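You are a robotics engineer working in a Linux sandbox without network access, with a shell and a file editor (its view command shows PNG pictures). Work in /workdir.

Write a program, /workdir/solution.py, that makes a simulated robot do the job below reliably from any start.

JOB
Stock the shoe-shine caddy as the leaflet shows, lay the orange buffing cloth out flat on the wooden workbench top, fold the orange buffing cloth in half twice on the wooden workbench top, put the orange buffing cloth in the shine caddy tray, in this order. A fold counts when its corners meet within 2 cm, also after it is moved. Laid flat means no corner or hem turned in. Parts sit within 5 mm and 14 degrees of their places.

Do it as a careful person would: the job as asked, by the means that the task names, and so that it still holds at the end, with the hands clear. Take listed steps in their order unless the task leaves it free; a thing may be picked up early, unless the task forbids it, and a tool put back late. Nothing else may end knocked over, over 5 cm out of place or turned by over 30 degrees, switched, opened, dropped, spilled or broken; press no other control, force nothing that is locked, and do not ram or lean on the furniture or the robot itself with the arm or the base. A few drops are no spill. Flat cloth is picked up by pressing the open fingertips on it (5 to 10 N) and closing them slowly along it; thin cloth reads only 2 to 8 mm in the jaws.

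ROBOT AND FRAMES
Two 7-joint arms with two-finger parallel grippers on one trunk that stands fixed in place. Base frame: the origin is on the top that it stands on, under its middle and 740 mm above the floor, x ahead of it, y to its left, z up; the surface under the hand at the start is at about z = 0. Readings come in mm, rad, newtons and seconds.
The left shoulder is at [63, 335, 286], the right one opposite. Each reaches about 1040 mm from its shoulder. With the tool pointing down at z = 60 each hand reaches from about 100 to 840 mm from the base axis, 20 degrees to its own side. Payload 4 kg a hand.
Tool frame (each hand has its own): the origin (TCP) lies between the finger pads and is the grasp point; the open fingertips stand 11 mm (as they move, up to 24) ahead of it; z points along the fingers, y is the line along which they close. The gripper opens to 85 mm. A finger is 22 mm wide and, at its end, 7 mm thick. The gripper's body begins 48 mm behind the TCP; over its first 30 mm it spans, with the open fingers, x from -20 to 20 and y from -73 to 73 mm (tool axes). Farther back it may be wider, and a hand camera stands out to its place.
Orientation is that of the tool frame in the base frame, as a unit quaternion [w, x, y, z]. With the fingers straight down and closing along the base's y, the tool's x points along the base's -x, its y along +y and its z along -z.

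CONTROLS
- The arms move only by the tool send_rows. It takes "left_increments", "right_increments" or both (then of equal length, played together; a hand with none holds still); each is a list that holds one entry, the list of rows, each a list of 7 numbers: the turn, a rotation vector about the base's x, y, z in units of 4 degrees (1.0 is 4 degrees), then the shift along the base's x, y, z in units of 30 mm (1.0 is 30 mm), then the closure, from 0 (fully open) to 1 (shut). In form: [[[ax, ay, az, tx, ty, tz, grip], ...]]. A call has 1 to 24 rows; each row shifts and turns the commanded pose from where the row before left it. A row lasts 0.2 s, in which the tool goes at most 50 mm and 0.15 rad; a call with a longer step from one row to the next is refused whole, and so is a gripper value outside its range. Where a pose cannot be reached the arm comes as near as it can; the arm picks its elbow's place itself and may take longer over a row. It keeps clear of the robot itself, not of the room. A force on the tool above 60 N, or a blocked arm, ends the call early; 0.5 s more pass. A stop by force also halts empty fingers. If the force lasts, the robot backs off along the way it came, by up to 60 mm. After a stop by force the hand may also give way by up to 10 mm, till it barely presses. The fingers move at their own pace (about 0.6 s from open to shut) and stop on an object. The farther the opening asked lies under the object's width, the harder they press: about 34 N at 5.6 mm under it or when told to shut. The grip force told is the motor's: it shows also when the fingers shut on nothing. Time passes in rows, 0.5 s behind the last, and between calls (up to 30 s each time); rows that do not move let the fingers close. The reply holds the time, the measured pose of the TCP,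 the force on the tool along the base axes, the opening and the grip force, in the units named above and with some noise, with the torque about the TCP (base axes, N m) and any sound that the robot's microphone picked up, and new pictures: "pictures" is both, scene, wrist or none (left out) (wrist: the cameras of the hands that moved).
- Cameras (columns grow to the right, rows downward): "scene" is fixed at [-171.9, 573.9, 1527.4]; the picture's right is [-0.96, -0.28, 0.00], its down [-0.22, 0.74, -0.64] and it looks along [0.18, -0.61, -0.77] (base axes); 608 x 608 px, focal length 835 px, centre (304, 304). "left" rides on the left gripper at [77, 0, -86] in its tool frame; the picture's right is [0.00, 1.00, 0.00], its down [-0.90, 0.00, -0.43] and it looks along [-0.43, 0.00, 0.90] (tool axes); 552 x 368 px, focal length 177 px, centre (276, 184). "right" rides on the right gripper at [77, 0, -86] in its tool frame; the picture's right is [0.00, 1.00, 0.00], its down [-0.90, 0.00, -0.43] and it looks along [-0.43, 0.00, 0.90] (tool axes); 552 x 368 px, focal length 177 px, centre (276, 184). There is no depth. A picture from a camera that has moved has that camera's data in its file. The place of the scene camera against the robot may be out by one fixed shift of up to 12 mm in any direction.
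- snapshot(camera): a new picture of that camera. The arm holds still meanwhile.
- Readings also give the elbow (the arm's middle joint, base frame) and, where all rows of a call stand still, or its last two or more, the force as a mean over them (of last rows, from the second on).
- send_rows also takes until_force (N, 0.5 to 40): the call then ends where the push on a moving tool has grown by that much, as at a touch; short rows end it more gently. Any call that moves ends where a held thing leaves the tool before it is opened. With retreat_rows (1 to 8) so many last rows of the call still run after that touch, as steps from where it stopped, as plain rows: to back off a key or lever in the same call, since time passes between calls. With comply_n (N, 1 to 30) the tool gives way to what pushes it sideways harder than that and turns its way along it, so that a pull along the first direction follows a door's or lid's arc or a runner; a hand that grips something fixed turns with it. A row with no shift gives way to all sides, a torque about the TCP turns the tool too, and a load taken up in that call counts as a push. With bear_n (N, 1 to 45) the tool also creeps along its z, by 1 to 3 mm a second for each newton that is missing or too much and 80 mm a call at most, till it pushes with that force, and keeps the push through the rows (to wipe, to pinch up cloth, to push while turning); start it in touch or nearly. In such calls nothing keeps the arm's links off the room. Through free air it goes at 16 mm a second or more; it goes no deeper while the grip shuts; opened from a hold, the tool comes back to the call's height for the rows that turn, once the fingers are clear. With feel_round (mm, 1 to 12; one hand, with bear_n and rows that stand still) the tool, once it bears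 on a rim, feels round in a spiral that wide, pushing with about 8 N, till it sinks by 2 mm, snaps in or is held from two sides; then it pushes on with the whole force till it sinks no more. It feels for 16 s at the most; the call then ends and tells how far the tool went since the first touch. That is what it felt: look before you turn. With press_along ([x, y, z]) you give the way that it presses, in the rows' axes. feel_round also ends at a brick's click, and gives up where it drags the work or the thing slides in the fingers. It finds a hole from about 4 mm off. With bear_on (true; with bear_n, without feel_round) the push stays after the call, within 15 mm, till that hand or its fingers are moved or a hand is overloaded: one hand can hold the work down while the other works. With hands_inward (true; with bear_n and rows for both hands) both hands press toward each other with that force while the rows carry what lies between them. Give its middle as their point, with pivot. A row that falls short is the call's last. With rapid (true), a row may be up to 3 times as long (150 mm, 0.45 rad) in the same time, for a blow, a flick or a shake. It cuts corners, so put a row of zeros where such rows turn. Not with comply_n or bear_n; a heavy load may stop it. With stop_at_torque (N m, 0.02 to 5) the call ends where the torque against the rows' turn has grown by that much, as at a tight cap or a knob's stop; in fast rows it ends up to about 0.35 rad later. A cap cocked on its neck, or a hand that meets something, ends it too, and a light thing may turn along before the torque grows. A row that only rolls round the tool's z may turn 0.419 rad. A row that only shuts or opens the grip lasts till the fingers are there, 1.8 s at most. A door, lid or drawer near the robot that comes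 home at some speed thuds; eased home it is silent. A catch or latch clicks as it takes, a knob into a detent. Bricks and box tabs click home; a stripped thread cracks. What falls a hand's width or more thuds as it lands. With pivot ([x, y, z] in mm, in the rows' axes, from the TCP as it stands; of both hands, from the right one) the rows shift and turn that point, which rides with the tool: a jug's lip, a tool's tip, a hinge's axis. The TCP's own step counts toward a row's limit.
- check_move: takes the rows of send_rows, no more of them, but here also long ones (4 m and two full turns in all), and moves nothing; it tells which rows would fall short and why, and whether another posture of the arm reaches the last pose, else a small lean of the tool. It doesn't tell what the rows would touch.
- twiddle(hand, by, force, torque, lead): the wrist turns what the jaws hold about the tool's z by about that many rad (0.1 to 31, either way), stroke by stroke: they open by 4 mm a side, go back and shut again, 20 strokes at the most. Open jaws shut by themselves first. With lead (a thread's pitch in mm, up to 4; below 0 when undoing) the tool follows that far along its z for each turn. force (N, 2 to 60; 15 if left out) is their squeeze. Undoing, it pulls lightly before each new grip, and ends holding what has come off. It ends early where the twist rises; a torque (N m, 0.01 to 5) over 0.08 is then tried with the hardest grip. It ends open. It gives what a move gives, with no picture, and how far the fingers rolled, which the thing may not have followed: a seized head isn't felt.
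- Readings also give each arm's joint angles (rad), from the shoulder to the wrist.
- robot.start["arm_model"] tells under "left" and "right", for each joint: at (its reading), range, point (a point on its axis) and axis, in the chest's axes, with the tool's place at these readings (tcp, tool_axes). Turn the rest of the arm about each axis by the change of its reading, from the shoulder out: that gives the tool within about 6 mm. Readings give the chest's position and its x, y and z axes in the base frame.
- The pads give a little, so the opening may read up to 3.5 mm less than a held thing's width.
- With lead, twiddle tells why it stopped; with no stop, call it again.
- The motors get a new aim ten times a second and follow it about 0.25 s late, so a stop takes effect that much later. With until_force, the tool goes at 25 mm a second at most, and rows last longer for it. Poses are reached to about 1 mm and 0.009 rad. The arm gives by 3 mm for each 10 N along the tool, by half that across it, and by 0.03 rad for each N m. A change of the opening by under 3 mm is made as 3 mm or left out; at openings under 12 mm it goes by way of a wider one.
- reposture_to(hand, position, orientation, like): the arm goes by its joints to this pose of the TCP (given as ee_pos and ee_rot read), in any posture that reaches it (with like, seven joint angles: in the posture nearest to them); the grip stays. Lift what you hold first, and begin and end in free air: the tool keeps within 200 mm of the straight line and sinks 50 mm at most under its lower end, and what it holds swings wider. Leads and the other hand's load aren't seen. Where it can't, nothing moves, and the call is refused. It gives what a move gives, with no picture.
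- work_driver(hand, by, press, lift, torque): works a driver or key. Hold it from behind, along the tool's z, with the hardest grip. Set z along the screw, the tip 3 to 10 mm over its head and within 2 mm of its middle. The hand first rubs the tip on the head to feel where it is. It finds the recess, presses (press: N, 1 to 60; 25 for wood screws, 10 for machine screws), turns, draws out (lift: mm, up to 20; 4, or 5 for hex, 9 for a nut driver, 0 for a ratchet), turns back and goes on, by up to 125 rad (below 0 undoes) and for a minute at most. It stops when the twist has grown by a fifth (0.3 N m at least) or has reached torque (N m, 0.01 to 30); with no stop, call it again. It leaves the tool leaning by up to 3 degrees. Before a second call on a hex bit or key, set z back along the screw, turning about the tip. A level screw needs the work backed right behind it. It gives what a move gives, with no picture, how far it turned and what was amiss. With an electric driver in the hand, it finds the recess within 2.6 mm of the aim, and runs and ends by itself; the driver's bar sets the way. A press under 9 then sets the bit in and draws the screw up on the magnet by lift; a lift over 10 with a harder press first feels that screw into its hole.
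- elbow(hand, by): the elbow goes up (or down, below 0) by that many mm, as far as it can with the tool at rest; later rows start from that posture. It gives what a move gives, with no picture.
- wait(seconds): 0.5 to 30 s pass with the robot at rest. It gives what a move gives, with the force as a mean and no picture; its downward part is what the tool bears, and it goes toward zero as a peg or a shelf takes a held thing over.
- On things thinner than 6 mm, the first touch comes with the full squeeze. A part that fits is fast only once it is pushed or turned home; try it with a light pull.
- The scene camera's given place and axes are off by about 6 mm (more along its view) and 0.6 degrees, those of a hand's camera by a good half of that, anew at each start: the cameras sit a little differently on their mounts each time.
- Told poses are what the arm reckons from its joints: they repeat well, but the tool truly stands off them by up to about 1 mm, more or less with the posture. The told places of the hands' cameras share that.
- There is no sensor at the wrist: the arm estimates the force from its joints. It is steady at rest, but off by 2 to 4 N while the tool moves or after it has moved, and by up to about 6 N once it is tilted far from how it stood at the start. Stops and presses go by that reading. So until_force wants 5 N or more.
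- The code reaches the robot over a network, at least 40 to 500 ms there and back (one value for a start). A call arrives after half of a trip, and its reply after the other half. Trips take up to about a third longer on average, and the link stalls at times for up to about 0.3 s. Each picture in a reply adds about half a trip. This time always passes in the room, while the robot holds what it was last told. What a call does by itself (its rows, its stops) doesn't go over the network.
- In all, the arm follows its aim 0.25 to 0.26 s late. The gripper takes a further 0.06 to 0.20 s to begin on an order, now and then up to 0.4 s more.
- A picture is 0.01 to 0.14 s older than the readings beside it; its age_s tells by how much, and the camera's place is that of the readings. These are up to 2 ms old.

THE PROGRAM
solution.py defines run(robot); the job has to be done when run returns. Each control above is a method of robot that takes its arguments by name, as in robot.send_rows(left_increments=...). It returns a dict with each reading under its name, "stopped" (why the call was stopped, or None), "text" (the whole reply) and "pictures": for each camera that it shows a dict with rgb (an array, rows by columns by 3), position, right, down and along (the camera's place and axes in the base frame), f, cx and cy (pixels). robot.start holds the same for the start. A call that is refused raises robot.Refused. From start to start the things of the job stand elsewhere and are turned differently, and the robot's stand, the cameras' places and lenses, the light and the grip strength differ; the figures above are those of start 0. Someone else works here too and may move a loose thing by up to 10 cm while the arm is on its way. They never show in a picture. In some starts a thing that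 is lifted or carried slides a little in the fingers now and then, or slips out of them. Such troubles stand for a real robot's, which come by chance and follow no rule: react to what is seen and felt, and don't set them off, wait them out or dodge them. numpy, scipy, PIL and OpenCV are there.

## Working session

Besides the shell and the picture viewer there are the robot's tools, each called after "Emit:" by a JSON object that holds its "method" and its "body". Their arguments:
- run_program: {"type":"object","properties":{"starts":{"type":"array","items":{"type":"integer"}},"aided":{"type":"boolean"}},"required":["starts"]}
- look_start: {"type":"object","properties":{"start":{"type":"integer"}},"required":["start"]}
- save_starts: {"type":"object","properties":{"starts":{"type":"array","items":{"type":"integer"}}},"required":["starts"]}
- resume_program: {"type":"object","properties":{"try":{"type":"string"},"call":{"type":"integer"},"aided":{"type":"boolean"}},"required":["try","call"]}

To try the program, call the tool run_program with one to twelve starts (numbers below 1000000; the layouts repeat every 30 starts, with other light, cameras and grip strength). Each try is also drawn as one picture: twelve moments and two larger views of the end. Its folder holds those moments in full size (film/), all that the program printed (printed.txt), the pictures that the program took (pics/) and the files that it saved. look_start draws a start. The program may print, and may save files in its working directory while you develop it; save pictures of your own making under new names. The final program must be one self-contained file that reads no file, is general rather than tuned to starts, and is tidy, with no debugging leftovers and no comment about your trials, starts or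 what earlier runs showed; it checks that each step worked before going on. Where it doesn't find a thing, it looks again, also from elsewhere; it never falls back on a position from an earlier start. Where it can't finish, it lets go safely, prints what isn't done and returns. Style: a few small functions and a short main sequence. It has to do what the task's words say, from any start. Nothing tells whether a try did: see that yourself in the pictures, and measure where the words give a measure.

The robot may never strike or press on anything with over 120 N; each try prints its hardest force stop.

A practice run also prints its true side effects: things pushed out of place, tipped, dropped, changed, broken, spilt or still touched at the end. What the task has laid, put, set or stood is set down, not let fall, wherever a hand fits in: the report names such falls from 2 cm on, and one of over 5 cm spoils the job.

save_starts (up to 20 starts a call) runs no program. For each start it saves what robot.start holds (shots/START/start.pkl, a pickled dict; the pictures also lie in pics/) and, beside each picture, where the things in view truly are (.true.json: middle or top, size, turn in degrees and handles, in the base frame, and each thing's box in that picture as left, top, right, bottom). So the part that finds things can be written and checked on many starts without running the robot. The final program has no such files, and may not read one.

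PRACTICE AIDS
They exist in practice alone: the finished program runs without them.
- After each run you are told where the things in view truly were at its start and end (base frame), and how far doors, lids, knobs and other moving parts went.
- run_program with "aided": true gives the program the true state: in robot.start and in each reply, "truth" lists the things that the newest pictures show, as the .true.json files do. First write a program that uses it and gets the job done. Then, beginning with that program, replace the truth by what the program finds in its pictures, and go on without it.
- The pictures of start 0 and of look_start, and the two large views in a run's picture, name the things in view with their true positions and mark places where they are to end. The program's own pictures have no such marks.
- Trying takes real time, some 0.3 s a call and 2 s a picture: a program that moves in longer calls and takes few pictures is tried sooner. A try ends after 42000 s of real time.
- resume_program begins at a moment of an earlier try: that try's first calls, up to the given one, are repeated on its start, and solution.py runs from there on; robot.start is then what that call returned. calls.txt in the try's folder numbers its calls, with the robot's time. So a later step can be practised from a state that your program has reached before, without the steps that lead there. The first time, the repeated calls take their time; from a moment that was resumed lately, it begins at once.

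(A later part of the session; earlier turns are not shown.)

View /workdir/view/a.jpg

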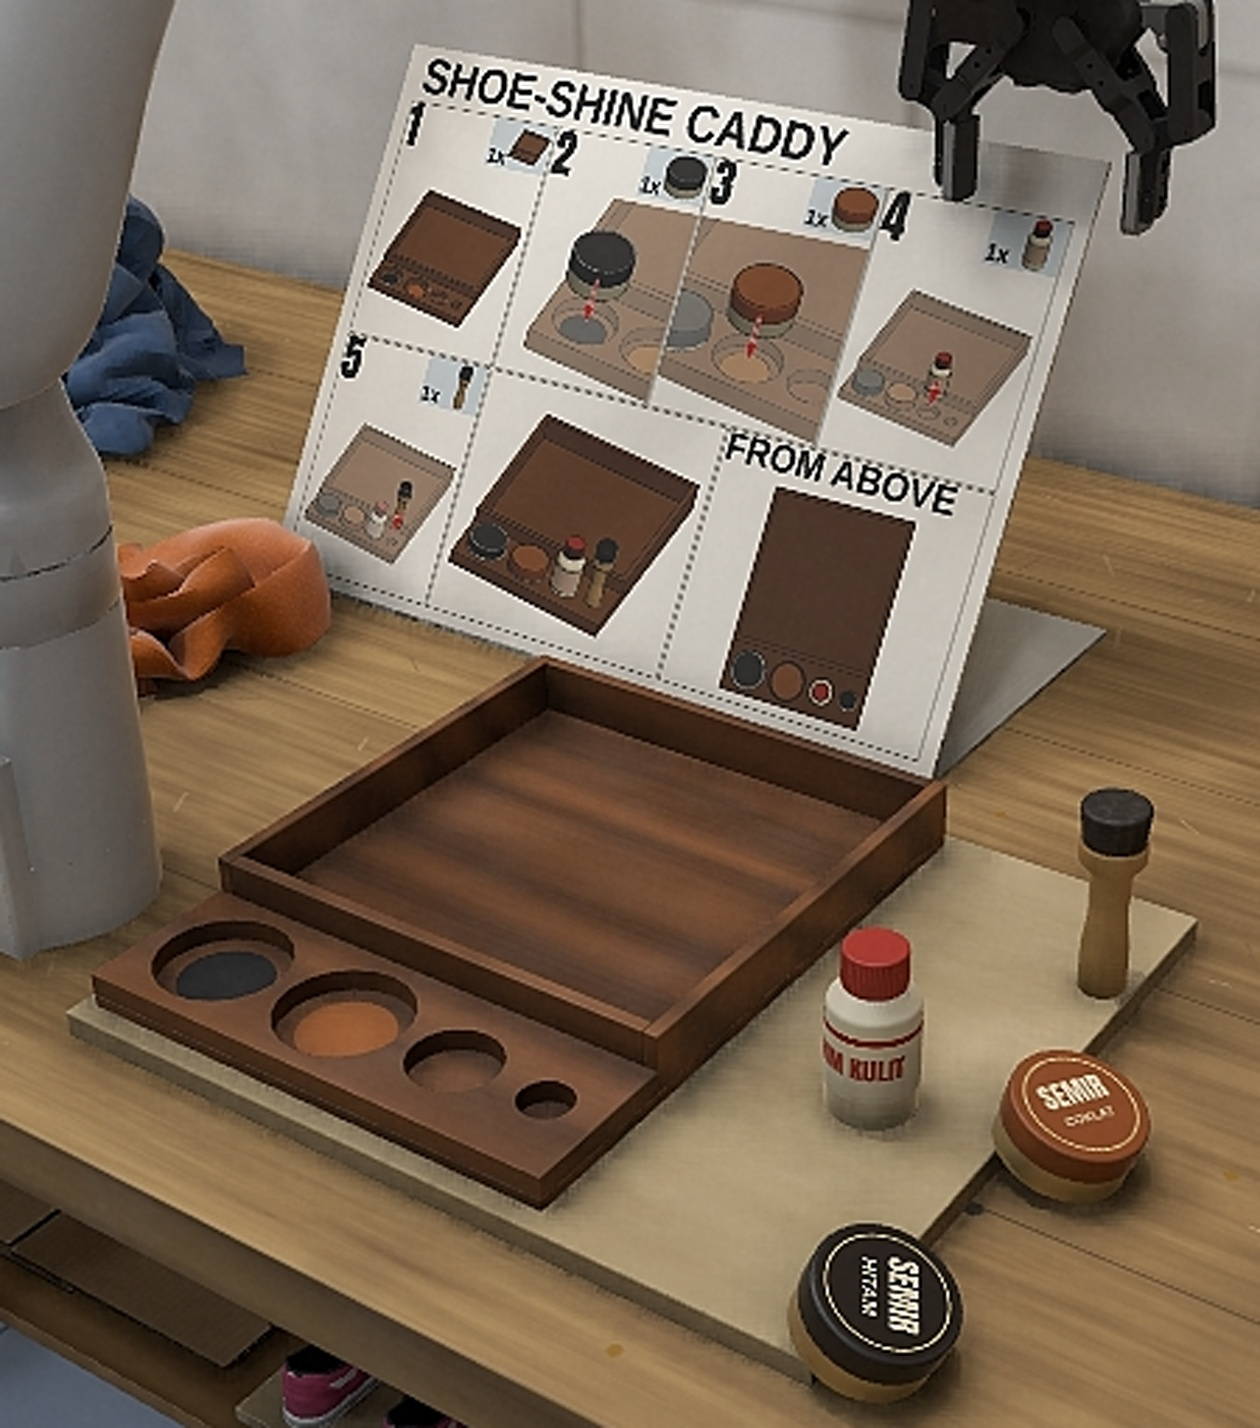

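View /workdir/view/m2.jpg

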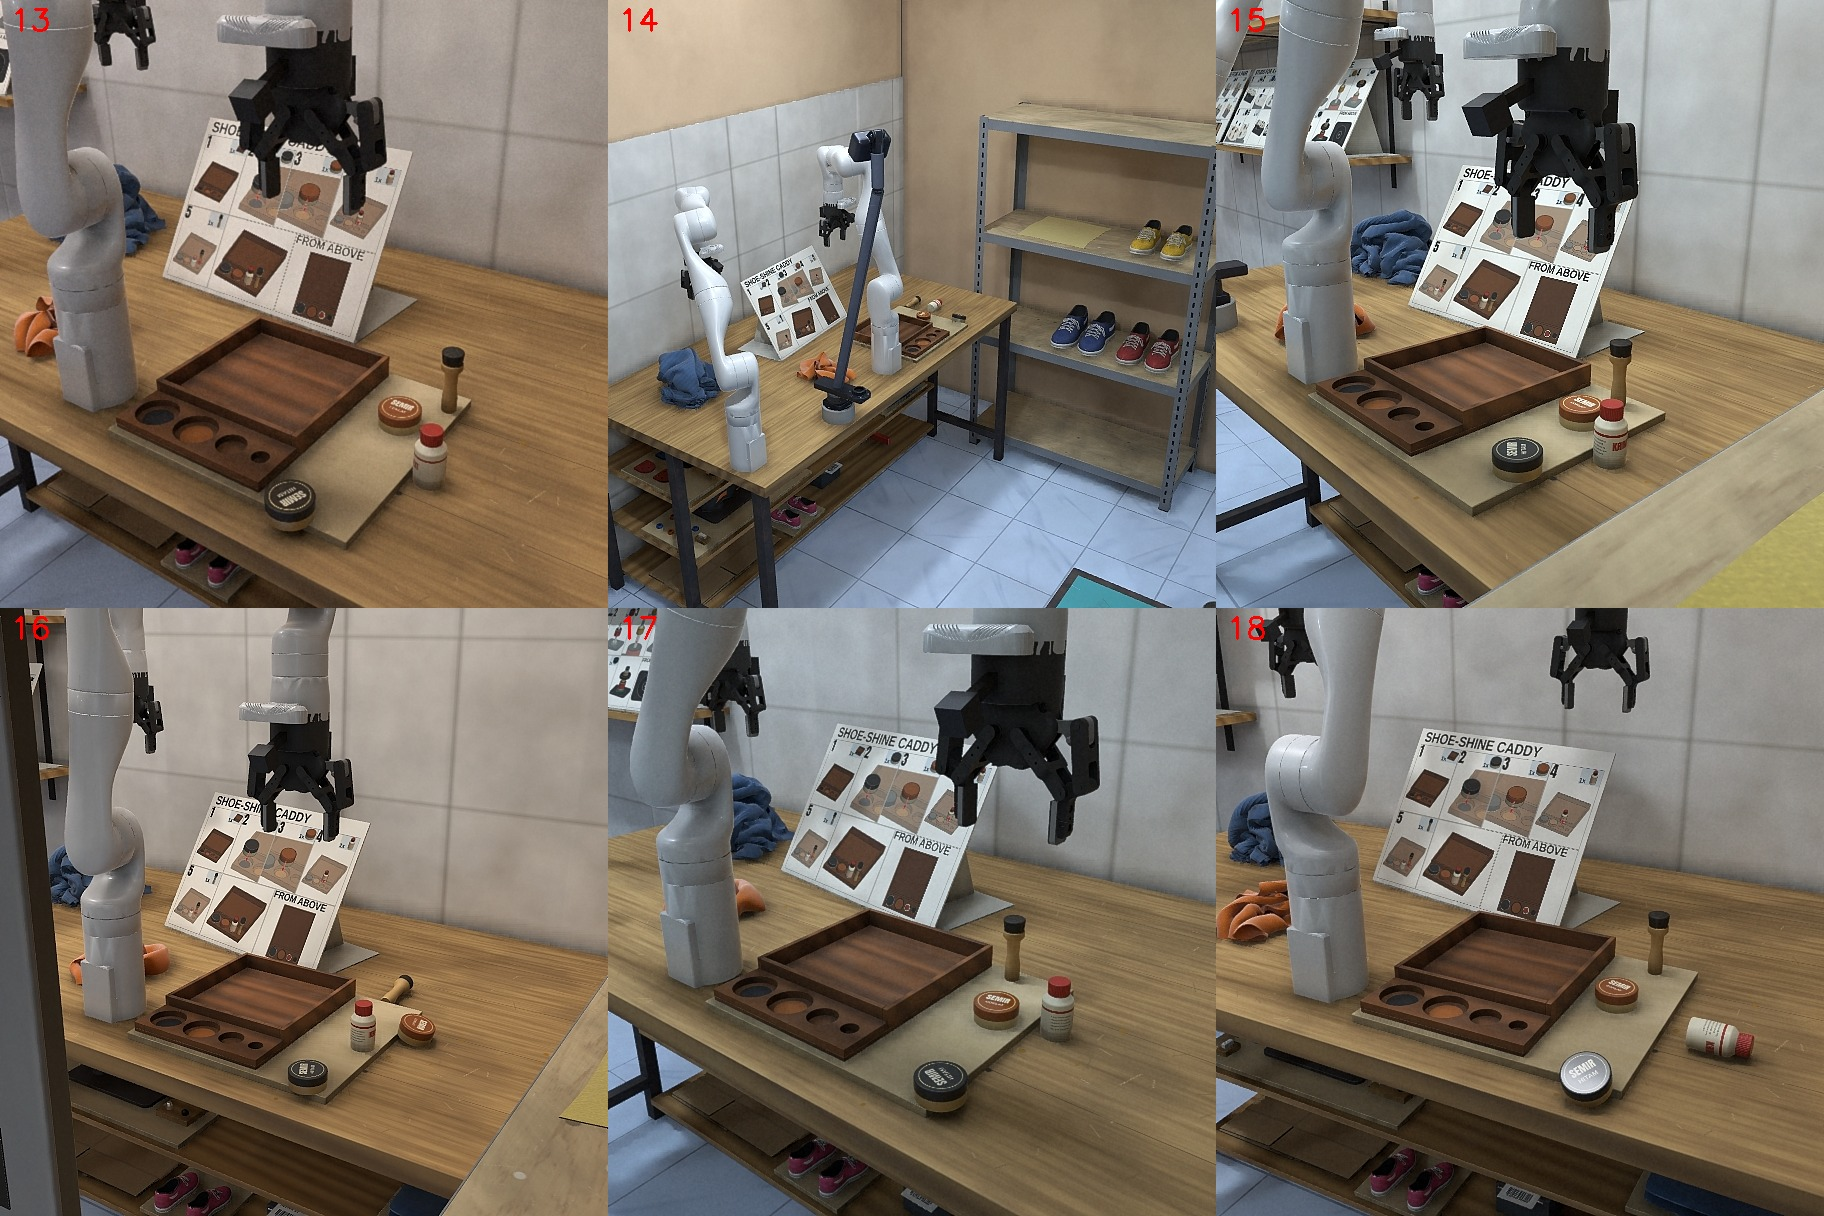

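```bash
cd /workdir; cat > dev/maps.py <<'E'
import pickle,glob,numpy as np,cv2,json,os
ss=sorted(int(d) for d in os.listdir('shots'))
S=0.24
def px(p): return (int((450-p[1])*S),int((950-p[0])*S))
ims=[]
for s in ss:
    T={}
    for f in glob.glob(f'shots/{s}/pics/*.true.json'):
        for t in json.load(open(f))['things']: T[t['name']]=t
    im=np.full((int(1150*S),int(1500*S),3),255,np.uint8)
    for n,t in T.items():
        if 'corners' in t:
            cv2.fillPoly(im,[np.array([px(c) for c in t['corners']])],(0,128,255) if 'orange' in n else (200,80,0))
        else:
            c=np.array(t.get('centre',t.get('top')))[:2];a=np.radians(t['yaw']);u=np.array([np.cos(a),np.sin(a)]);v=np.array([-u[1],u[0]])
            sz=t['size']
            cv2.polylines(im,[np.array([px(c+i*u*sz[0]/2+j*v*sz[1]/2) for i,j in[(1,1),(1,-1),(-1,-1),(-1,1)]])],True,(0,0,255) if 'leaf' in n else (0,0,0))
    for p,r in(((0,0),55),((60,330),48),((60,-330),48)): cv2.circle(im,px(p),int(r*S),(100,100,100),-1)
    cv2.putText(im,str(s),(5,20),0,0.7,(0,0,255),2)
    ims.append(im)
cv2.imwrite('view/a.png',np.vstack([np.hstack(ims[k:k+5]) for k in range(0,30,5)]))
E
python3 dev/maps.py
cat > dev/base.py <<'E'
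import numpy as np, cv2
from scipy.spatial.transform import Rotation as Rot

def unit(v):
    v = np.asarray(v, float)
    return v / np.linalg.norm(v)

def frame(z, y):
    z = unit(z); y = np.asarray(y, float); y = unit(y - z * (y @ z))
    return np.column_stack([np.cross(y, z), y, z])

def down(yaw=0.0, pitch=0.0):
    """fingers down; yaw deg about z; pitch>0: fingers point away from the camera side"""
    return (Rot.from_euler('z', yaw, degrees=True) * Rot.from_euler('y', -pitch, degrees=True)).as_matrix() @ np.diag([-1., 1, -1])

class Bot:
    def __init__(s, robot):
        s.r = robot; s.last = robot.start
        s.grip = {h: 0.0 if robot.start[h + '_finger_gap'] > 80 else (1.0 if robot.start[h+'_grasp_force']>5 else 1-robot.start[h + '_finger_gap']/85) for h in ('left', 'right')}
    def pos(s, h): return np.array(s.last[h + '_ee_pos'], float)
    def rot(s, h):
        w, x, y, z = s.last[h + '_ee_rot']; return Rot.from_quat([x, y, z, w]).as_matrix()
    def keep(s, rep):
        s.last = {**s.last, **rep}
        if rep.get('stopped'): print('STOP', rep['stopped'])
        return rep
    def path(s, paths, **opt):
        """paths: hand -> list of (pos, R, grip), one a row"""
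        n = len(next(iter(paths.values())))
        rows = {}
        for h, P in paths.items():
            p, R = s.pos(h), s.rot(h); rows[h] = []
            for q, Q, g in P:
                rv = Rot.from_matrix(Q @ R.T).as_rotvec()
                rows[h].append([*(np.degrees(rv) / 4), *((q - p) / 30), float(g)]); p, R = q, Q
        pics = opt.pop('pictures', None)
        for k in range(0, n, 24):
            o = dict(opt)
            if pics and k + 24 >= n: o['pictures'] = pics
            rep = s.keep(s.r.send_rows(**{h + '_increments': [[[float(x) for x in r] for r in rows[h][k:k + 24]]] for h in rows}, **o))
            for h in rows: s.grip[h] = rows[h][k:k + 24][-1][6]
            if rep['stopped']: break
        return rep
    def go(s, goals, step=40, turn=0.13, rows=1, **opt):
        """goals: hand -> (pos, R, grip) with None for unchanged"""
        G = {}; n = rows
        for h, g in goals.items():
            g = list(g) + [None] * 3
            p, R = s.pos(h), s.rot(h)
            q = p if g[0] is None else np.array(g[0], float); Q = R if g[1] is None else g[1]
            rv = Rot.from_matrix(Q @ R.T).as_rotvec()
            n = max(n, int(np.ceil(np.linalg.norm(q - p) / step)), int(np.ceil(np.linalg.norm(rv) / turn)))
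            G[h] = (p, R, q, rv, s.grip[h], s.grip[h] if g[2] is None else g[2])
        return s.path({h: [(p + (q - p) * t, Rot.from_rotvec(rv * t).as_matrix() @ R, g0 + (g1 - g0) * t) for t in np.arange(1, n + 1) / n] for h, (p, R, q, rv, g0, g1) in G.items()}, **opt)
    def move(s, h, p=None, R=None, g=None, **opt): return s.go({h: (p, R, g)}, **opt)
    def snap(s, cam):
        rep = s.r.snapshot(camera=cam); s.keep(rep); return rep['pictures'][cam]
    def show(s, h, tag=''):
        L = s.last
        print(tag, h, 't', L['time_s'], 'p', L[h + '_ee_pos'], 'F', L[h + '_contact_force'], 'gap', L[h + '_finger_gap'], 'gf', L[h + '_grasp_force'], 'q', np.round(L[h + '_joint angles'], 2).tolist())
    def truth(s, name):
        for t in s.last.get('truth', []) if isinstance(s.last.get('truth'), list) else s.last['truth']['things']:
            if name in t['name']: return t
E
cat > dev/e1.py <<'E'
def run(robot):
    import time, os
    print(os.getcwd(), os.listdir('.'))
    b = Bot(robot)
    print(type(robot.start['truth']))
    t=time.time()
    r=b.move('left', [260, -100, 330], down(-30, 0), pictures='wrist'); b.show('left')
    print(r['text']); print(r.keys()); print(time.time()-t)
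    b.move('right', [230, -640, 300], down(0, 0), pictures='wrist'); b.show('right')
    b.move('right', [120, -540, 150], down(0, 0), pictures='wrist'); b.show('right')
    c = b.truth('cloth'); print(c)
    b.snap('left')
    c = b.truth('cloth')
    k = np.array(c['own_corners'][3])
    b.move('left', [k[0], k[1]-15, 120], down(0), 0.5, pictures='wrist'); b.show('left')
    r=b.move('left', [k[0], k[1]-15, 5], down(0), step=10, until_force=6); b.show('left'); print(r['text'])
    r=b.move('left', None, None, 1.0, rows=8, bear_n=7, pictures='wrist'); b.show('left'); print(r['text'])
    b.move('left', [250, -100, 480], step=30, pictures='both'); b.show('left'); print(b.truth('cloth'))
    print(time.time()-t)
E
cat dev/base.py dev/e1.py > solution.py
```

```text
(no output)
```

View /workdir/view/a.png

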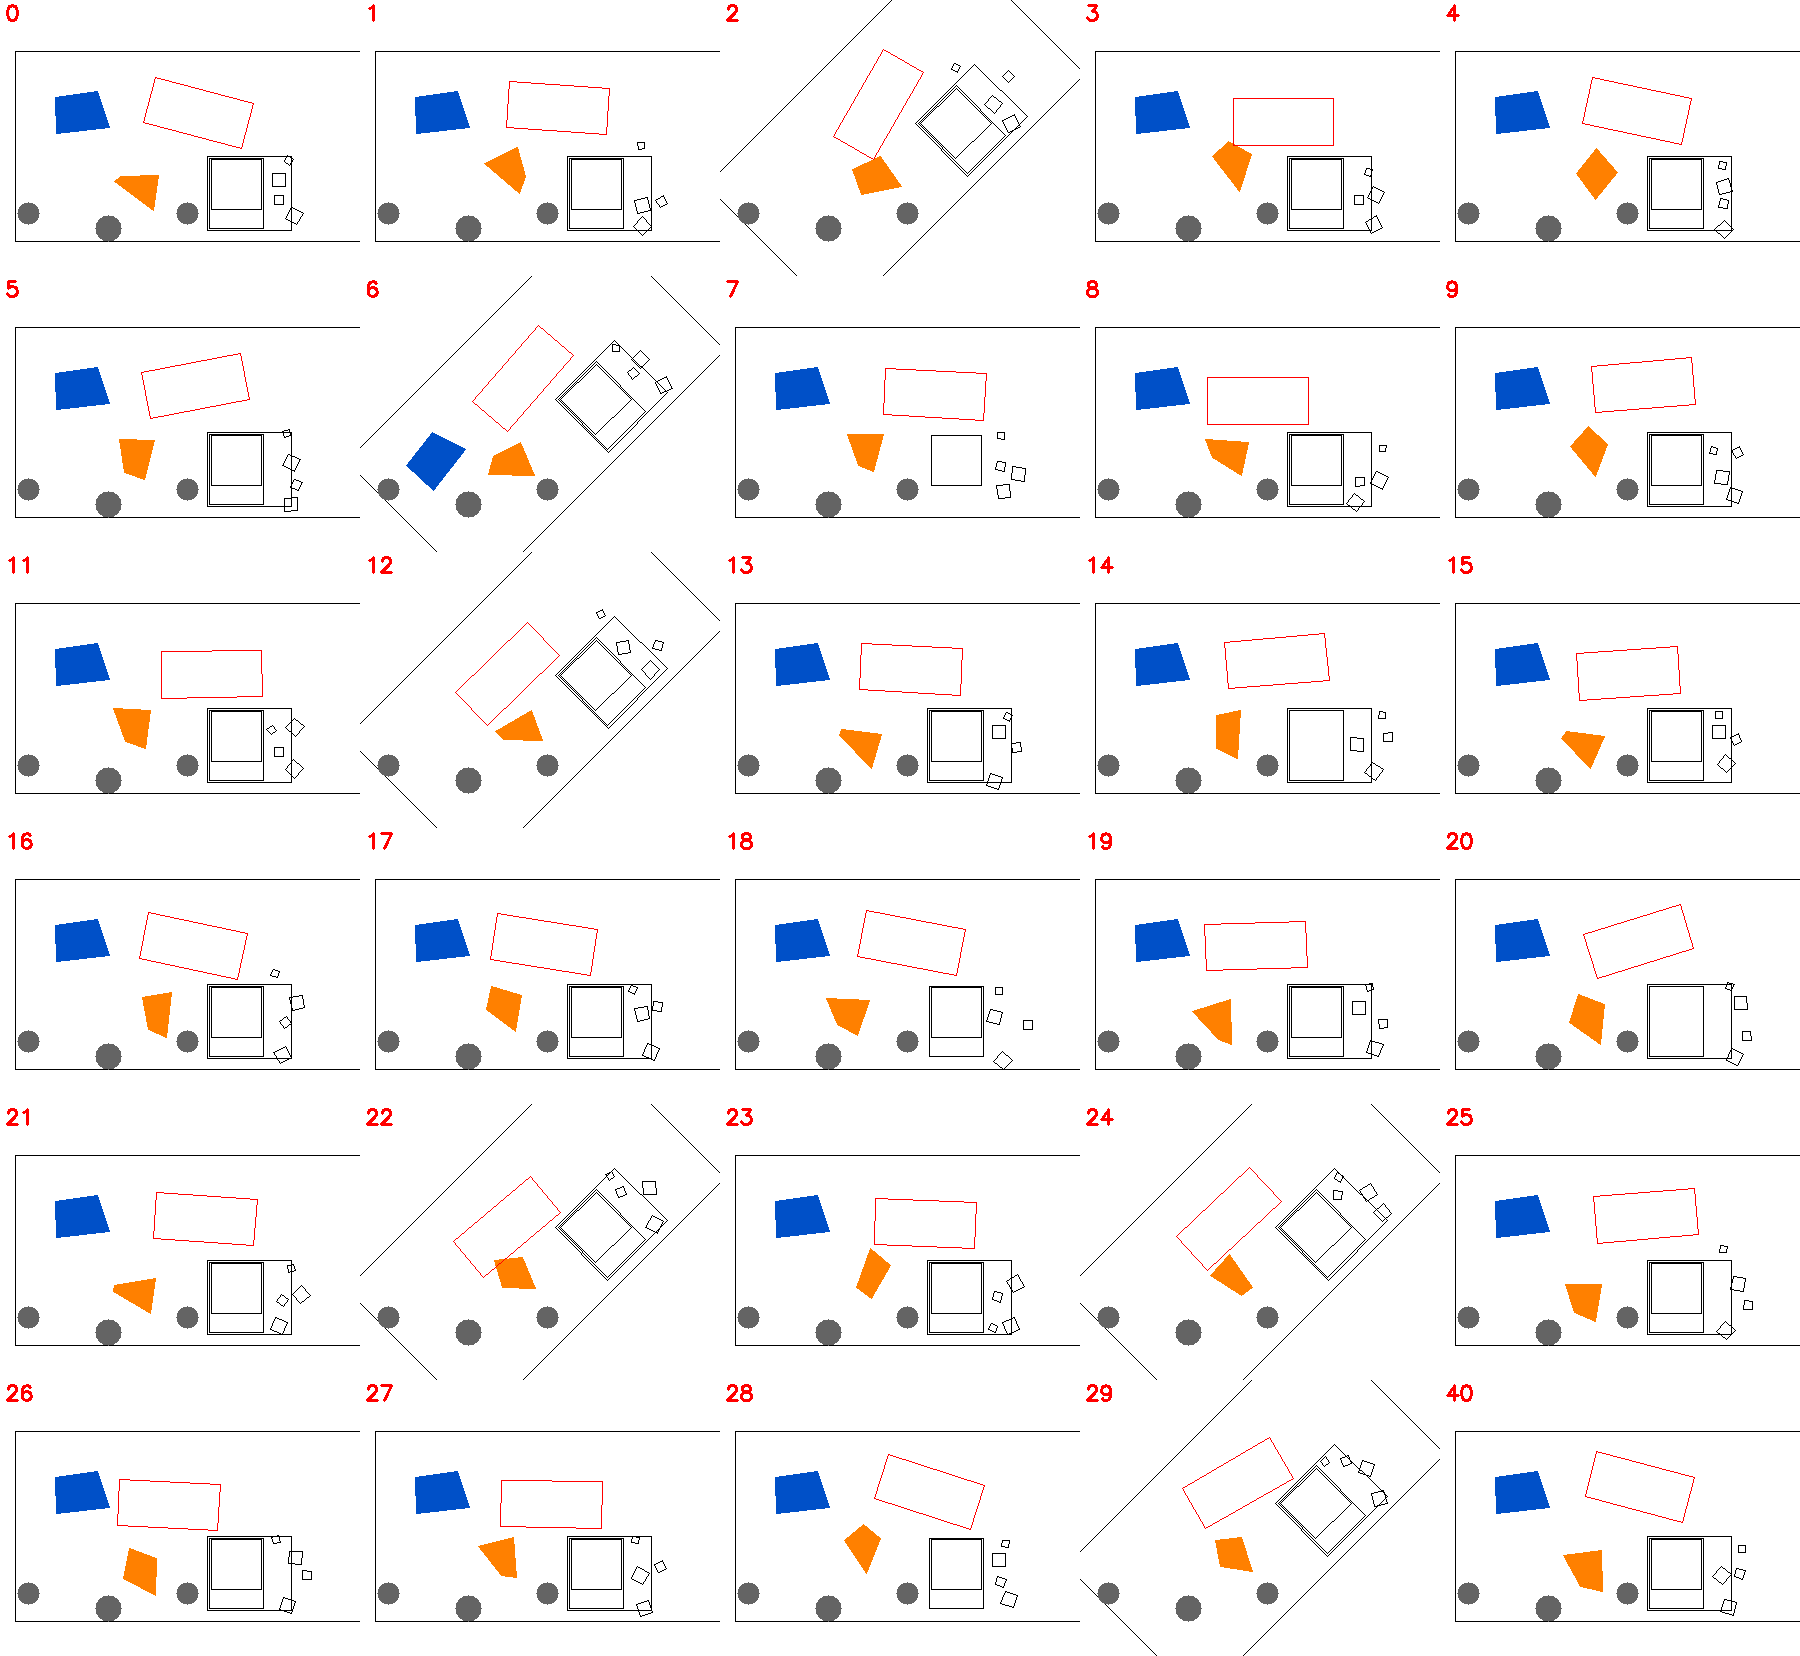

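Emit:
{"method": "run_program", "body": {"starts": [0], "aided": true}}

```text
start 0: the program ran to its end; ended at 26 s after 8 calls; force stops 0; side effects: buffing cloth is still touched; picture: runs/003_start0/film.png
truly, at the start (base frame, mm): black polish tin middle [50.0, -776.0, 21.0], turned -118.0 degrees; tan polish tin middle [200.0, -712.0, 24.0], turned -90.0 degrees; leather cream bottle middle [117.0, -712.0, 48.0], turned -90.0 degrees; polish dauber middle [282.0, -753.0, 55.0], turned -126.0 degrees; orange buffing cloth middle [165.0, -146.0, 23.0], its own corners [[127.0, -121.0, 1.0], [72.0, -190.0, 13.0], [191.0, -102.0, 31.0], [194.0, -26.0, 1.0]], 22% lying open; wooden workbench top top [340.0, -340.0, 0.0], turned -90.0 degrees; shine caddy tray top [181.0, -535.0, 18.0], turned -90.0 degrees; shining board middle [145.0, -590.0, 6.0], turned -90.0 degrees; blue work t-shirt middle [482.0, 143.0, 44.0], its own corners (two of the hem, then the upper outer ends) [[388.0, 135.0, 4.0], [492.0, 161.0, 2.0], [401.0, 14.0, 12.0], [413.0, 202.0, 1.0]], the middle of its top edge [592.0, 111.0, 4.0], 12% lying open; wooden shine caddy middle [145.0, -535.0, 28.0], turned -90.0 degrees; caddy leaflet middle [479.0, -377.0, 133.0], turned -105.0 degrees
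truly, at the end (base frame, mm): black polish tin middle [50.0, -776.0, 21.0], turned -118.0 degrees; tan polish tin middle [200.0, -712.0, 24.0], turned -90.0 degrees; leather cream bottle middle [117.0, -712.0, 48.0], turned -90.0 degrees; polish dauber middle [282.0, -753.0, 55.0], turned -126.0 degrees; orange buffing cloth middle [252.0, -105.0, 263.0], its own corners [[330.0, -100.0, 193.0], [276.0, -74.0, 64.0], [221.0, -168.0, 206.0], [251.0, -98.0, 450.0]], 15% lying open; wooden workbench top top [340.0, -340.0, 0.0], turned -90.0 degrees; shine caddy tray top [181.0, -535.0, 18.0], turned -90.0 degrees; wooden shine caddy middle [145.0, -535.0, 28.0], turned -90.0 degrees; shining board middle [145.0, -590.0, 6.0], turned -90.0 degrees; caddy leaflet middle [479.0, -377.0, 133.0], turned -105.0 degrees
ow lies on the row's line, as far along as the tool got
 left t 13.8 p [194.2, -42.2, 24.0] F [-0.4, -0.6, 1.8] gap 42.3 gf 0.0 q [0.98, 0.7, -0.35, 2.02, 0.48, 0.5, 1.47]
time_s: 13.8
left_ee_pos: [194.2, -42.2, 24.0]
left_ee_rot: [0.0, 0.0, 1.0, 0.0]
left_contact_force: [-0.4, -0.6, 1.8]
left_torque: [0.22, 0.14, 0.24]
left_finger_gap: 42.3
left_grasp_force: 0.0
left_joint angles: [0.977, 0.703, -0.346, 2.019, 0.478, 0.496, 1.468]
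left_elbow: [216.0, 109.0, 607.9]
right_ee_pos: [120.2, -540.0, 149.8]
right_ee_rot: [0.0, 0.0, 1.0, 0.0]
right_contact_force: [-0.1, -0.2, 0.8]
right_torque: [0.12, -0.17, 0.07]
right_finger_gap: 85.2
right_grasp_force: 0.1
right_joint angles: [-1.031, 0.049, 0.281, 2.424, -0.023, 0.67, -1.813]
right_elbow: [67.1, -352.0, 706.0]
left joints allow a turn about the tool's z of: [2.269, -5.061]
chest position: [-0.2, 0.1, 285.8]
chest axes: [[1.0, 0.0, 0.0], [0.0, 1.0, 0.0], [0.0, 0.0, 1.0]]
stopped in row 11 (left hand): the force on the tool changed by as much as was asked; the commanded pose now lies on the row's line, as far along as the tool got
 left t 21.4 p [193.9, -43.0, 25.8] F [-1.3, -2.3, 6.8] gap 3.6 gf 7.3 q [0.98, 0.7, -0.35, 2.02, 0.48, 0.49, 1.47]
time_s: 21.4
left_ee_pos: [193.9, -43.0, 25.8]
left_ee_rot: [0.0, 0.0, 1.0, -0.003]
left_contact_force: [-1.3, -2.3, 6.8]
left_mean force: [-1.54, -2.25, 7.09]
left_torque: [0.02, -0.16, 0.11]
left_finger_gap: 3.6
left_grasp_force: 7.3
left_joint angles: [0.976, 0.698, -0.349, 2.023, 0.48, 0.494, 1.468]
left_elbow: [216.1, 110.9, 610.1]
right_ee_pos: [120.2, -540.0, 149.9]
right_ee_rot: [0.0, 0.0, 1.0, 0.0]
right_contact_force: [-0.2, -0.1, 0.9]
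right_mean force: [-0.17, -0.18, 0.88]
right_torque: [0.1, -0.18, 0.07]
right_finger_gap: 85.2
right_grasp_force: 0.0
right_joint angles: [-1.031, 0.049, 0.281, 2.424, -0.023, 0.67, -1.813]
right_elbow: [67.1, -352.0, 706.0]
left joints allow a turn about the tool's z of: [2.269, -5.061]
chest position: [-0.2, 0.1, 285.8]
chest axes: [[1.0, 0.0, 0.0], [0.0, 1.0, 0.0], [0.0, 0.0, 1.0]]
 left t 25.7 p [250.1, -99.1, 477.3] F [-0.3, 0.2, -0.6] gap 3.2 gf 5.6 q [0.91, 0.48, -0.57, 0.73, 0.28, 1.98, 1.83]
{'name': 'orange buffing cloth', 'centre': [265.0, -99.0, 263.0], 'corners': [[376.0, -84.0, 207.0], [206.0, -32.0, 148.0], [181.0, -79.0, 175.0], [338.0, -169.0, 177.0]], 'top_z': 459.0, 'own_corners': [[376.0, -84.0, 207.0], [284.0, -63.0, 64.0], [269.0, -106.0, 207.0], [251.0, -98.0, 450.0]], 'lies_open': 0.15}
54.61372470855713
```

```bash
cd /workdir; ls runs/003_start0 runs/003_start0/*/; head -c 1500 runs/003_start0/printed.txt; grep -n "dict_keys" -A8 runs/003_start0/printed.txt | cut -c1-600; cat runs/003_start0/calls.txt | cut -c1-200
cat > dev/mont.py <<'E'
import sys,cv2,numpy as np,glob
# mont.py cols scale files...
cols=int(sys.argv[1]);sc=float(sys.argv[2]);fs=sys.argv[3:]
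ims=[cv2.imread(f) for f in fs]
H=max(i.shape[0] for i in ims);W=max(i.shape[1] for i in ims)
out=[]
for f,i in zip(fs,ims):
    o=np.zeros((H,W,3),np.uint8);o[:i.shape[0],:i.shape[1]]=i
    o=cv2.resize(o,None,fx=sc,fy=sc,interpolation=cv2.INTER_CUBIC if sc>1 else cv2.INTER_AREA)
    cv2.putText(o,f.split('/')[-1][:-4],(5,18),0,0.55,(0,255,0),2);out.append(o)
while len(out)%cols: out.append(out[0]*0)
cv2.imwrite('/workdir/view/a.jpg',np.vstack([np.hstack(out[k:k+cols]) for k in range(0,len(out),cols)]),[1,90])
E
python3 dev/mont.py 3 1.1 $(ls runs/003_start0/pics/*.png | grep -v scene | grep -v 000_)
```

```text
runs/003_start0:
calls.txt
film
film.png
pics
printed.txt
solution.py

runs/003_start0/film/:
00_0s.png
01_0s.png
02_6s.png
03_6s.png
04_14s.png
05_14s.png
06_21s.png
07_21s.png
08_26s.png
09_26s.png
10_26s.png
11_26s.png

runs/003_start0/pics/:
000_left.json
000_left.png
000_right.json
000_right.png
000_scene.json
000_scene.png
001_left.json
001_left.png
002_right.json
002_right.png
003_right.json
003_right.png
005_left.json
005_left.png
006_left.json
006_left.png
009_left.json
009_left.png
011_left.json
011_left.png
011_scene.json
011_scene.png
/workdir/runs/003_start0 ['.link', 'solution.py', 'printed.txt', 'pics']
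<class 'list'>
 left t 2.0 p [260.1, -99.5, 329.8] F [-0.4, 0.4, 0.5] gap 85.2 gf 0.0 q [0.73, 0.47, -0.67, 1.27, 0.29, 1.49, 2.29]
time_s: 2.0
left_ee_pos: [260.1, -99.5, 329.8]
left_ee_rot: [0.0, 0.26, 0.966, -0.001]
left_contact_force: [-0.4, 0.4, 0.5]
left_torque: [0.28, 0.01, 0.02]
left_finger_gap: 85.2
left_grasp_force: 0.0
left_joint angles: [0.731, 0.473, -0.674, 1.274, 0.288, 1.489, 2.293]
left_elbow: [204.0, 210.0, 662.1]
right_ee_pos: [64.3, -801.2, 293.8]
right_ee_rot: [0.0, 0.0, 1.0, 0.0]
right_contact_force: [0.1, 0.0, 0.1]
right_torque: [-0.01, 0.01, 0.02]
right_finger_gap: 85.2
right_grasp_force: 0.1
right_joint angles: [-1.37, 0.405, 0.295, 1.4, -0.117, 1.354, -1.473]
right_elbow: [87.9, -495.1, 672.1]
left joints allow a turn about the tool's z of: [1.396, -5.76]
chest position: [-0.2, 0.1, 285.8]
chest axes: [[1.0, 0.0, 0.0], [0.0, 1.0, 0.0], [0.0, 0.0, 1.0]]
dict_keys(['stopped', 'text', 'time_s', 'left_ee_pos', 'left_ee_rot', 'left_contact_force', 'left_torque', 'left_finger_gap', 'left_grasp_force', 'left_joint angles', 'left_elbow', 'right_ee_pos', 'right_ee_rot', 'right_contact_force', 'right_torque', 'right_finger_gap', 'right_grasp_force', 'right_joint angles', 'right_elbow', "left joints allow a turn about the tool's z of", 'chest position', 'chest axes', 'truth', 'pictures'])
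1.6441640853881836
 right t 4.1 p [230.0, -639.5, 299.8] F [0.4, -1.4, 0.8] gap 85.2 gf 0.1 q [-0.92, 24:dict_keys(['stopped', 'text', 'time_s', 'left_ee_pos', 'left_ee_rot', 'left_contact_force', 'left_torque', 'left_finger_gap', 'left_grasp_force', 'left_joint angles', 'left_elbow', 'right_ee_pos', 'right_ee_rot', 'right_contact_force', 'right_torque', 'right_finger_gap', 'right_grasp_force', 'right_joint angles', 'right_elbow', "left joints allow a turn about the tool's z of", 'chest position', 'chest axes', 'truth', 'pictures'])
25-1.6441640853881836
26- right t 4.1 p [230.0, -639.5, 299.8] F [0.4, -1.4, 0.8] gap 85.2 gf 0.1 q [-0.92, 0.12, 0.18, 1.75, -0.02, 1.27, -2.04]
27- right t 6.3 p [119.8, -539.7, 149.7] F [-0.2, -0.2, 0.9] gap 85.2 gf 0.1 q [-1.03, 0.05, 0.28, 2.43, -0.02, 0.67, -1.81]
28-{'name': 'orange buffing cloth', 'centre': [165.0, -146.0, 23.0], 'corners': [[213.0, -50.0, 6.0], [194.0, -26.0, 1.0], [72.0, -190.0, 13.0], [218.0, -210.0, 31.0]], 'top_z': 74.0, 'own_corners': [[127.0, -121.0, 1.0], [72.0, -190.0, 13.0], [191.0, -102.0, 31.0], [194.0, -26.0, 1.0]], 'lies_open': 0.22}
29- left t 8.8 p [193.7, -40.7, 119.4] F [0.0, -0.3, 0.6] gap 42.3 gf 0.1 q [0.88, 0.52, -0.48, 1.94, 0.33, 0.78, 1.6]
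30-STOP stopped in row 11 (left hand): the force on the tool changed by as much as was asked; the commanded pose now lies on the row's line, as far along as the tool got
31- left t 13.8 p [194.2, -42.2, 24.0] F [-0.4, -0.6, 1.8] gap 42.3 gf 0.0 q [0.98, 0.7, -0.35, 2.02, 0.48, 0.5, 1.47]
32-time_s: 13.8
1 2.0 s send_rows
2 4.1 s send_rows
3 6.3 s send_rows
4 6.6 s snapshot
5 8.8 s send_rows
6 13.8 s send_rows
7 21.4 s send_rows
8 25.7 s send_rows
```

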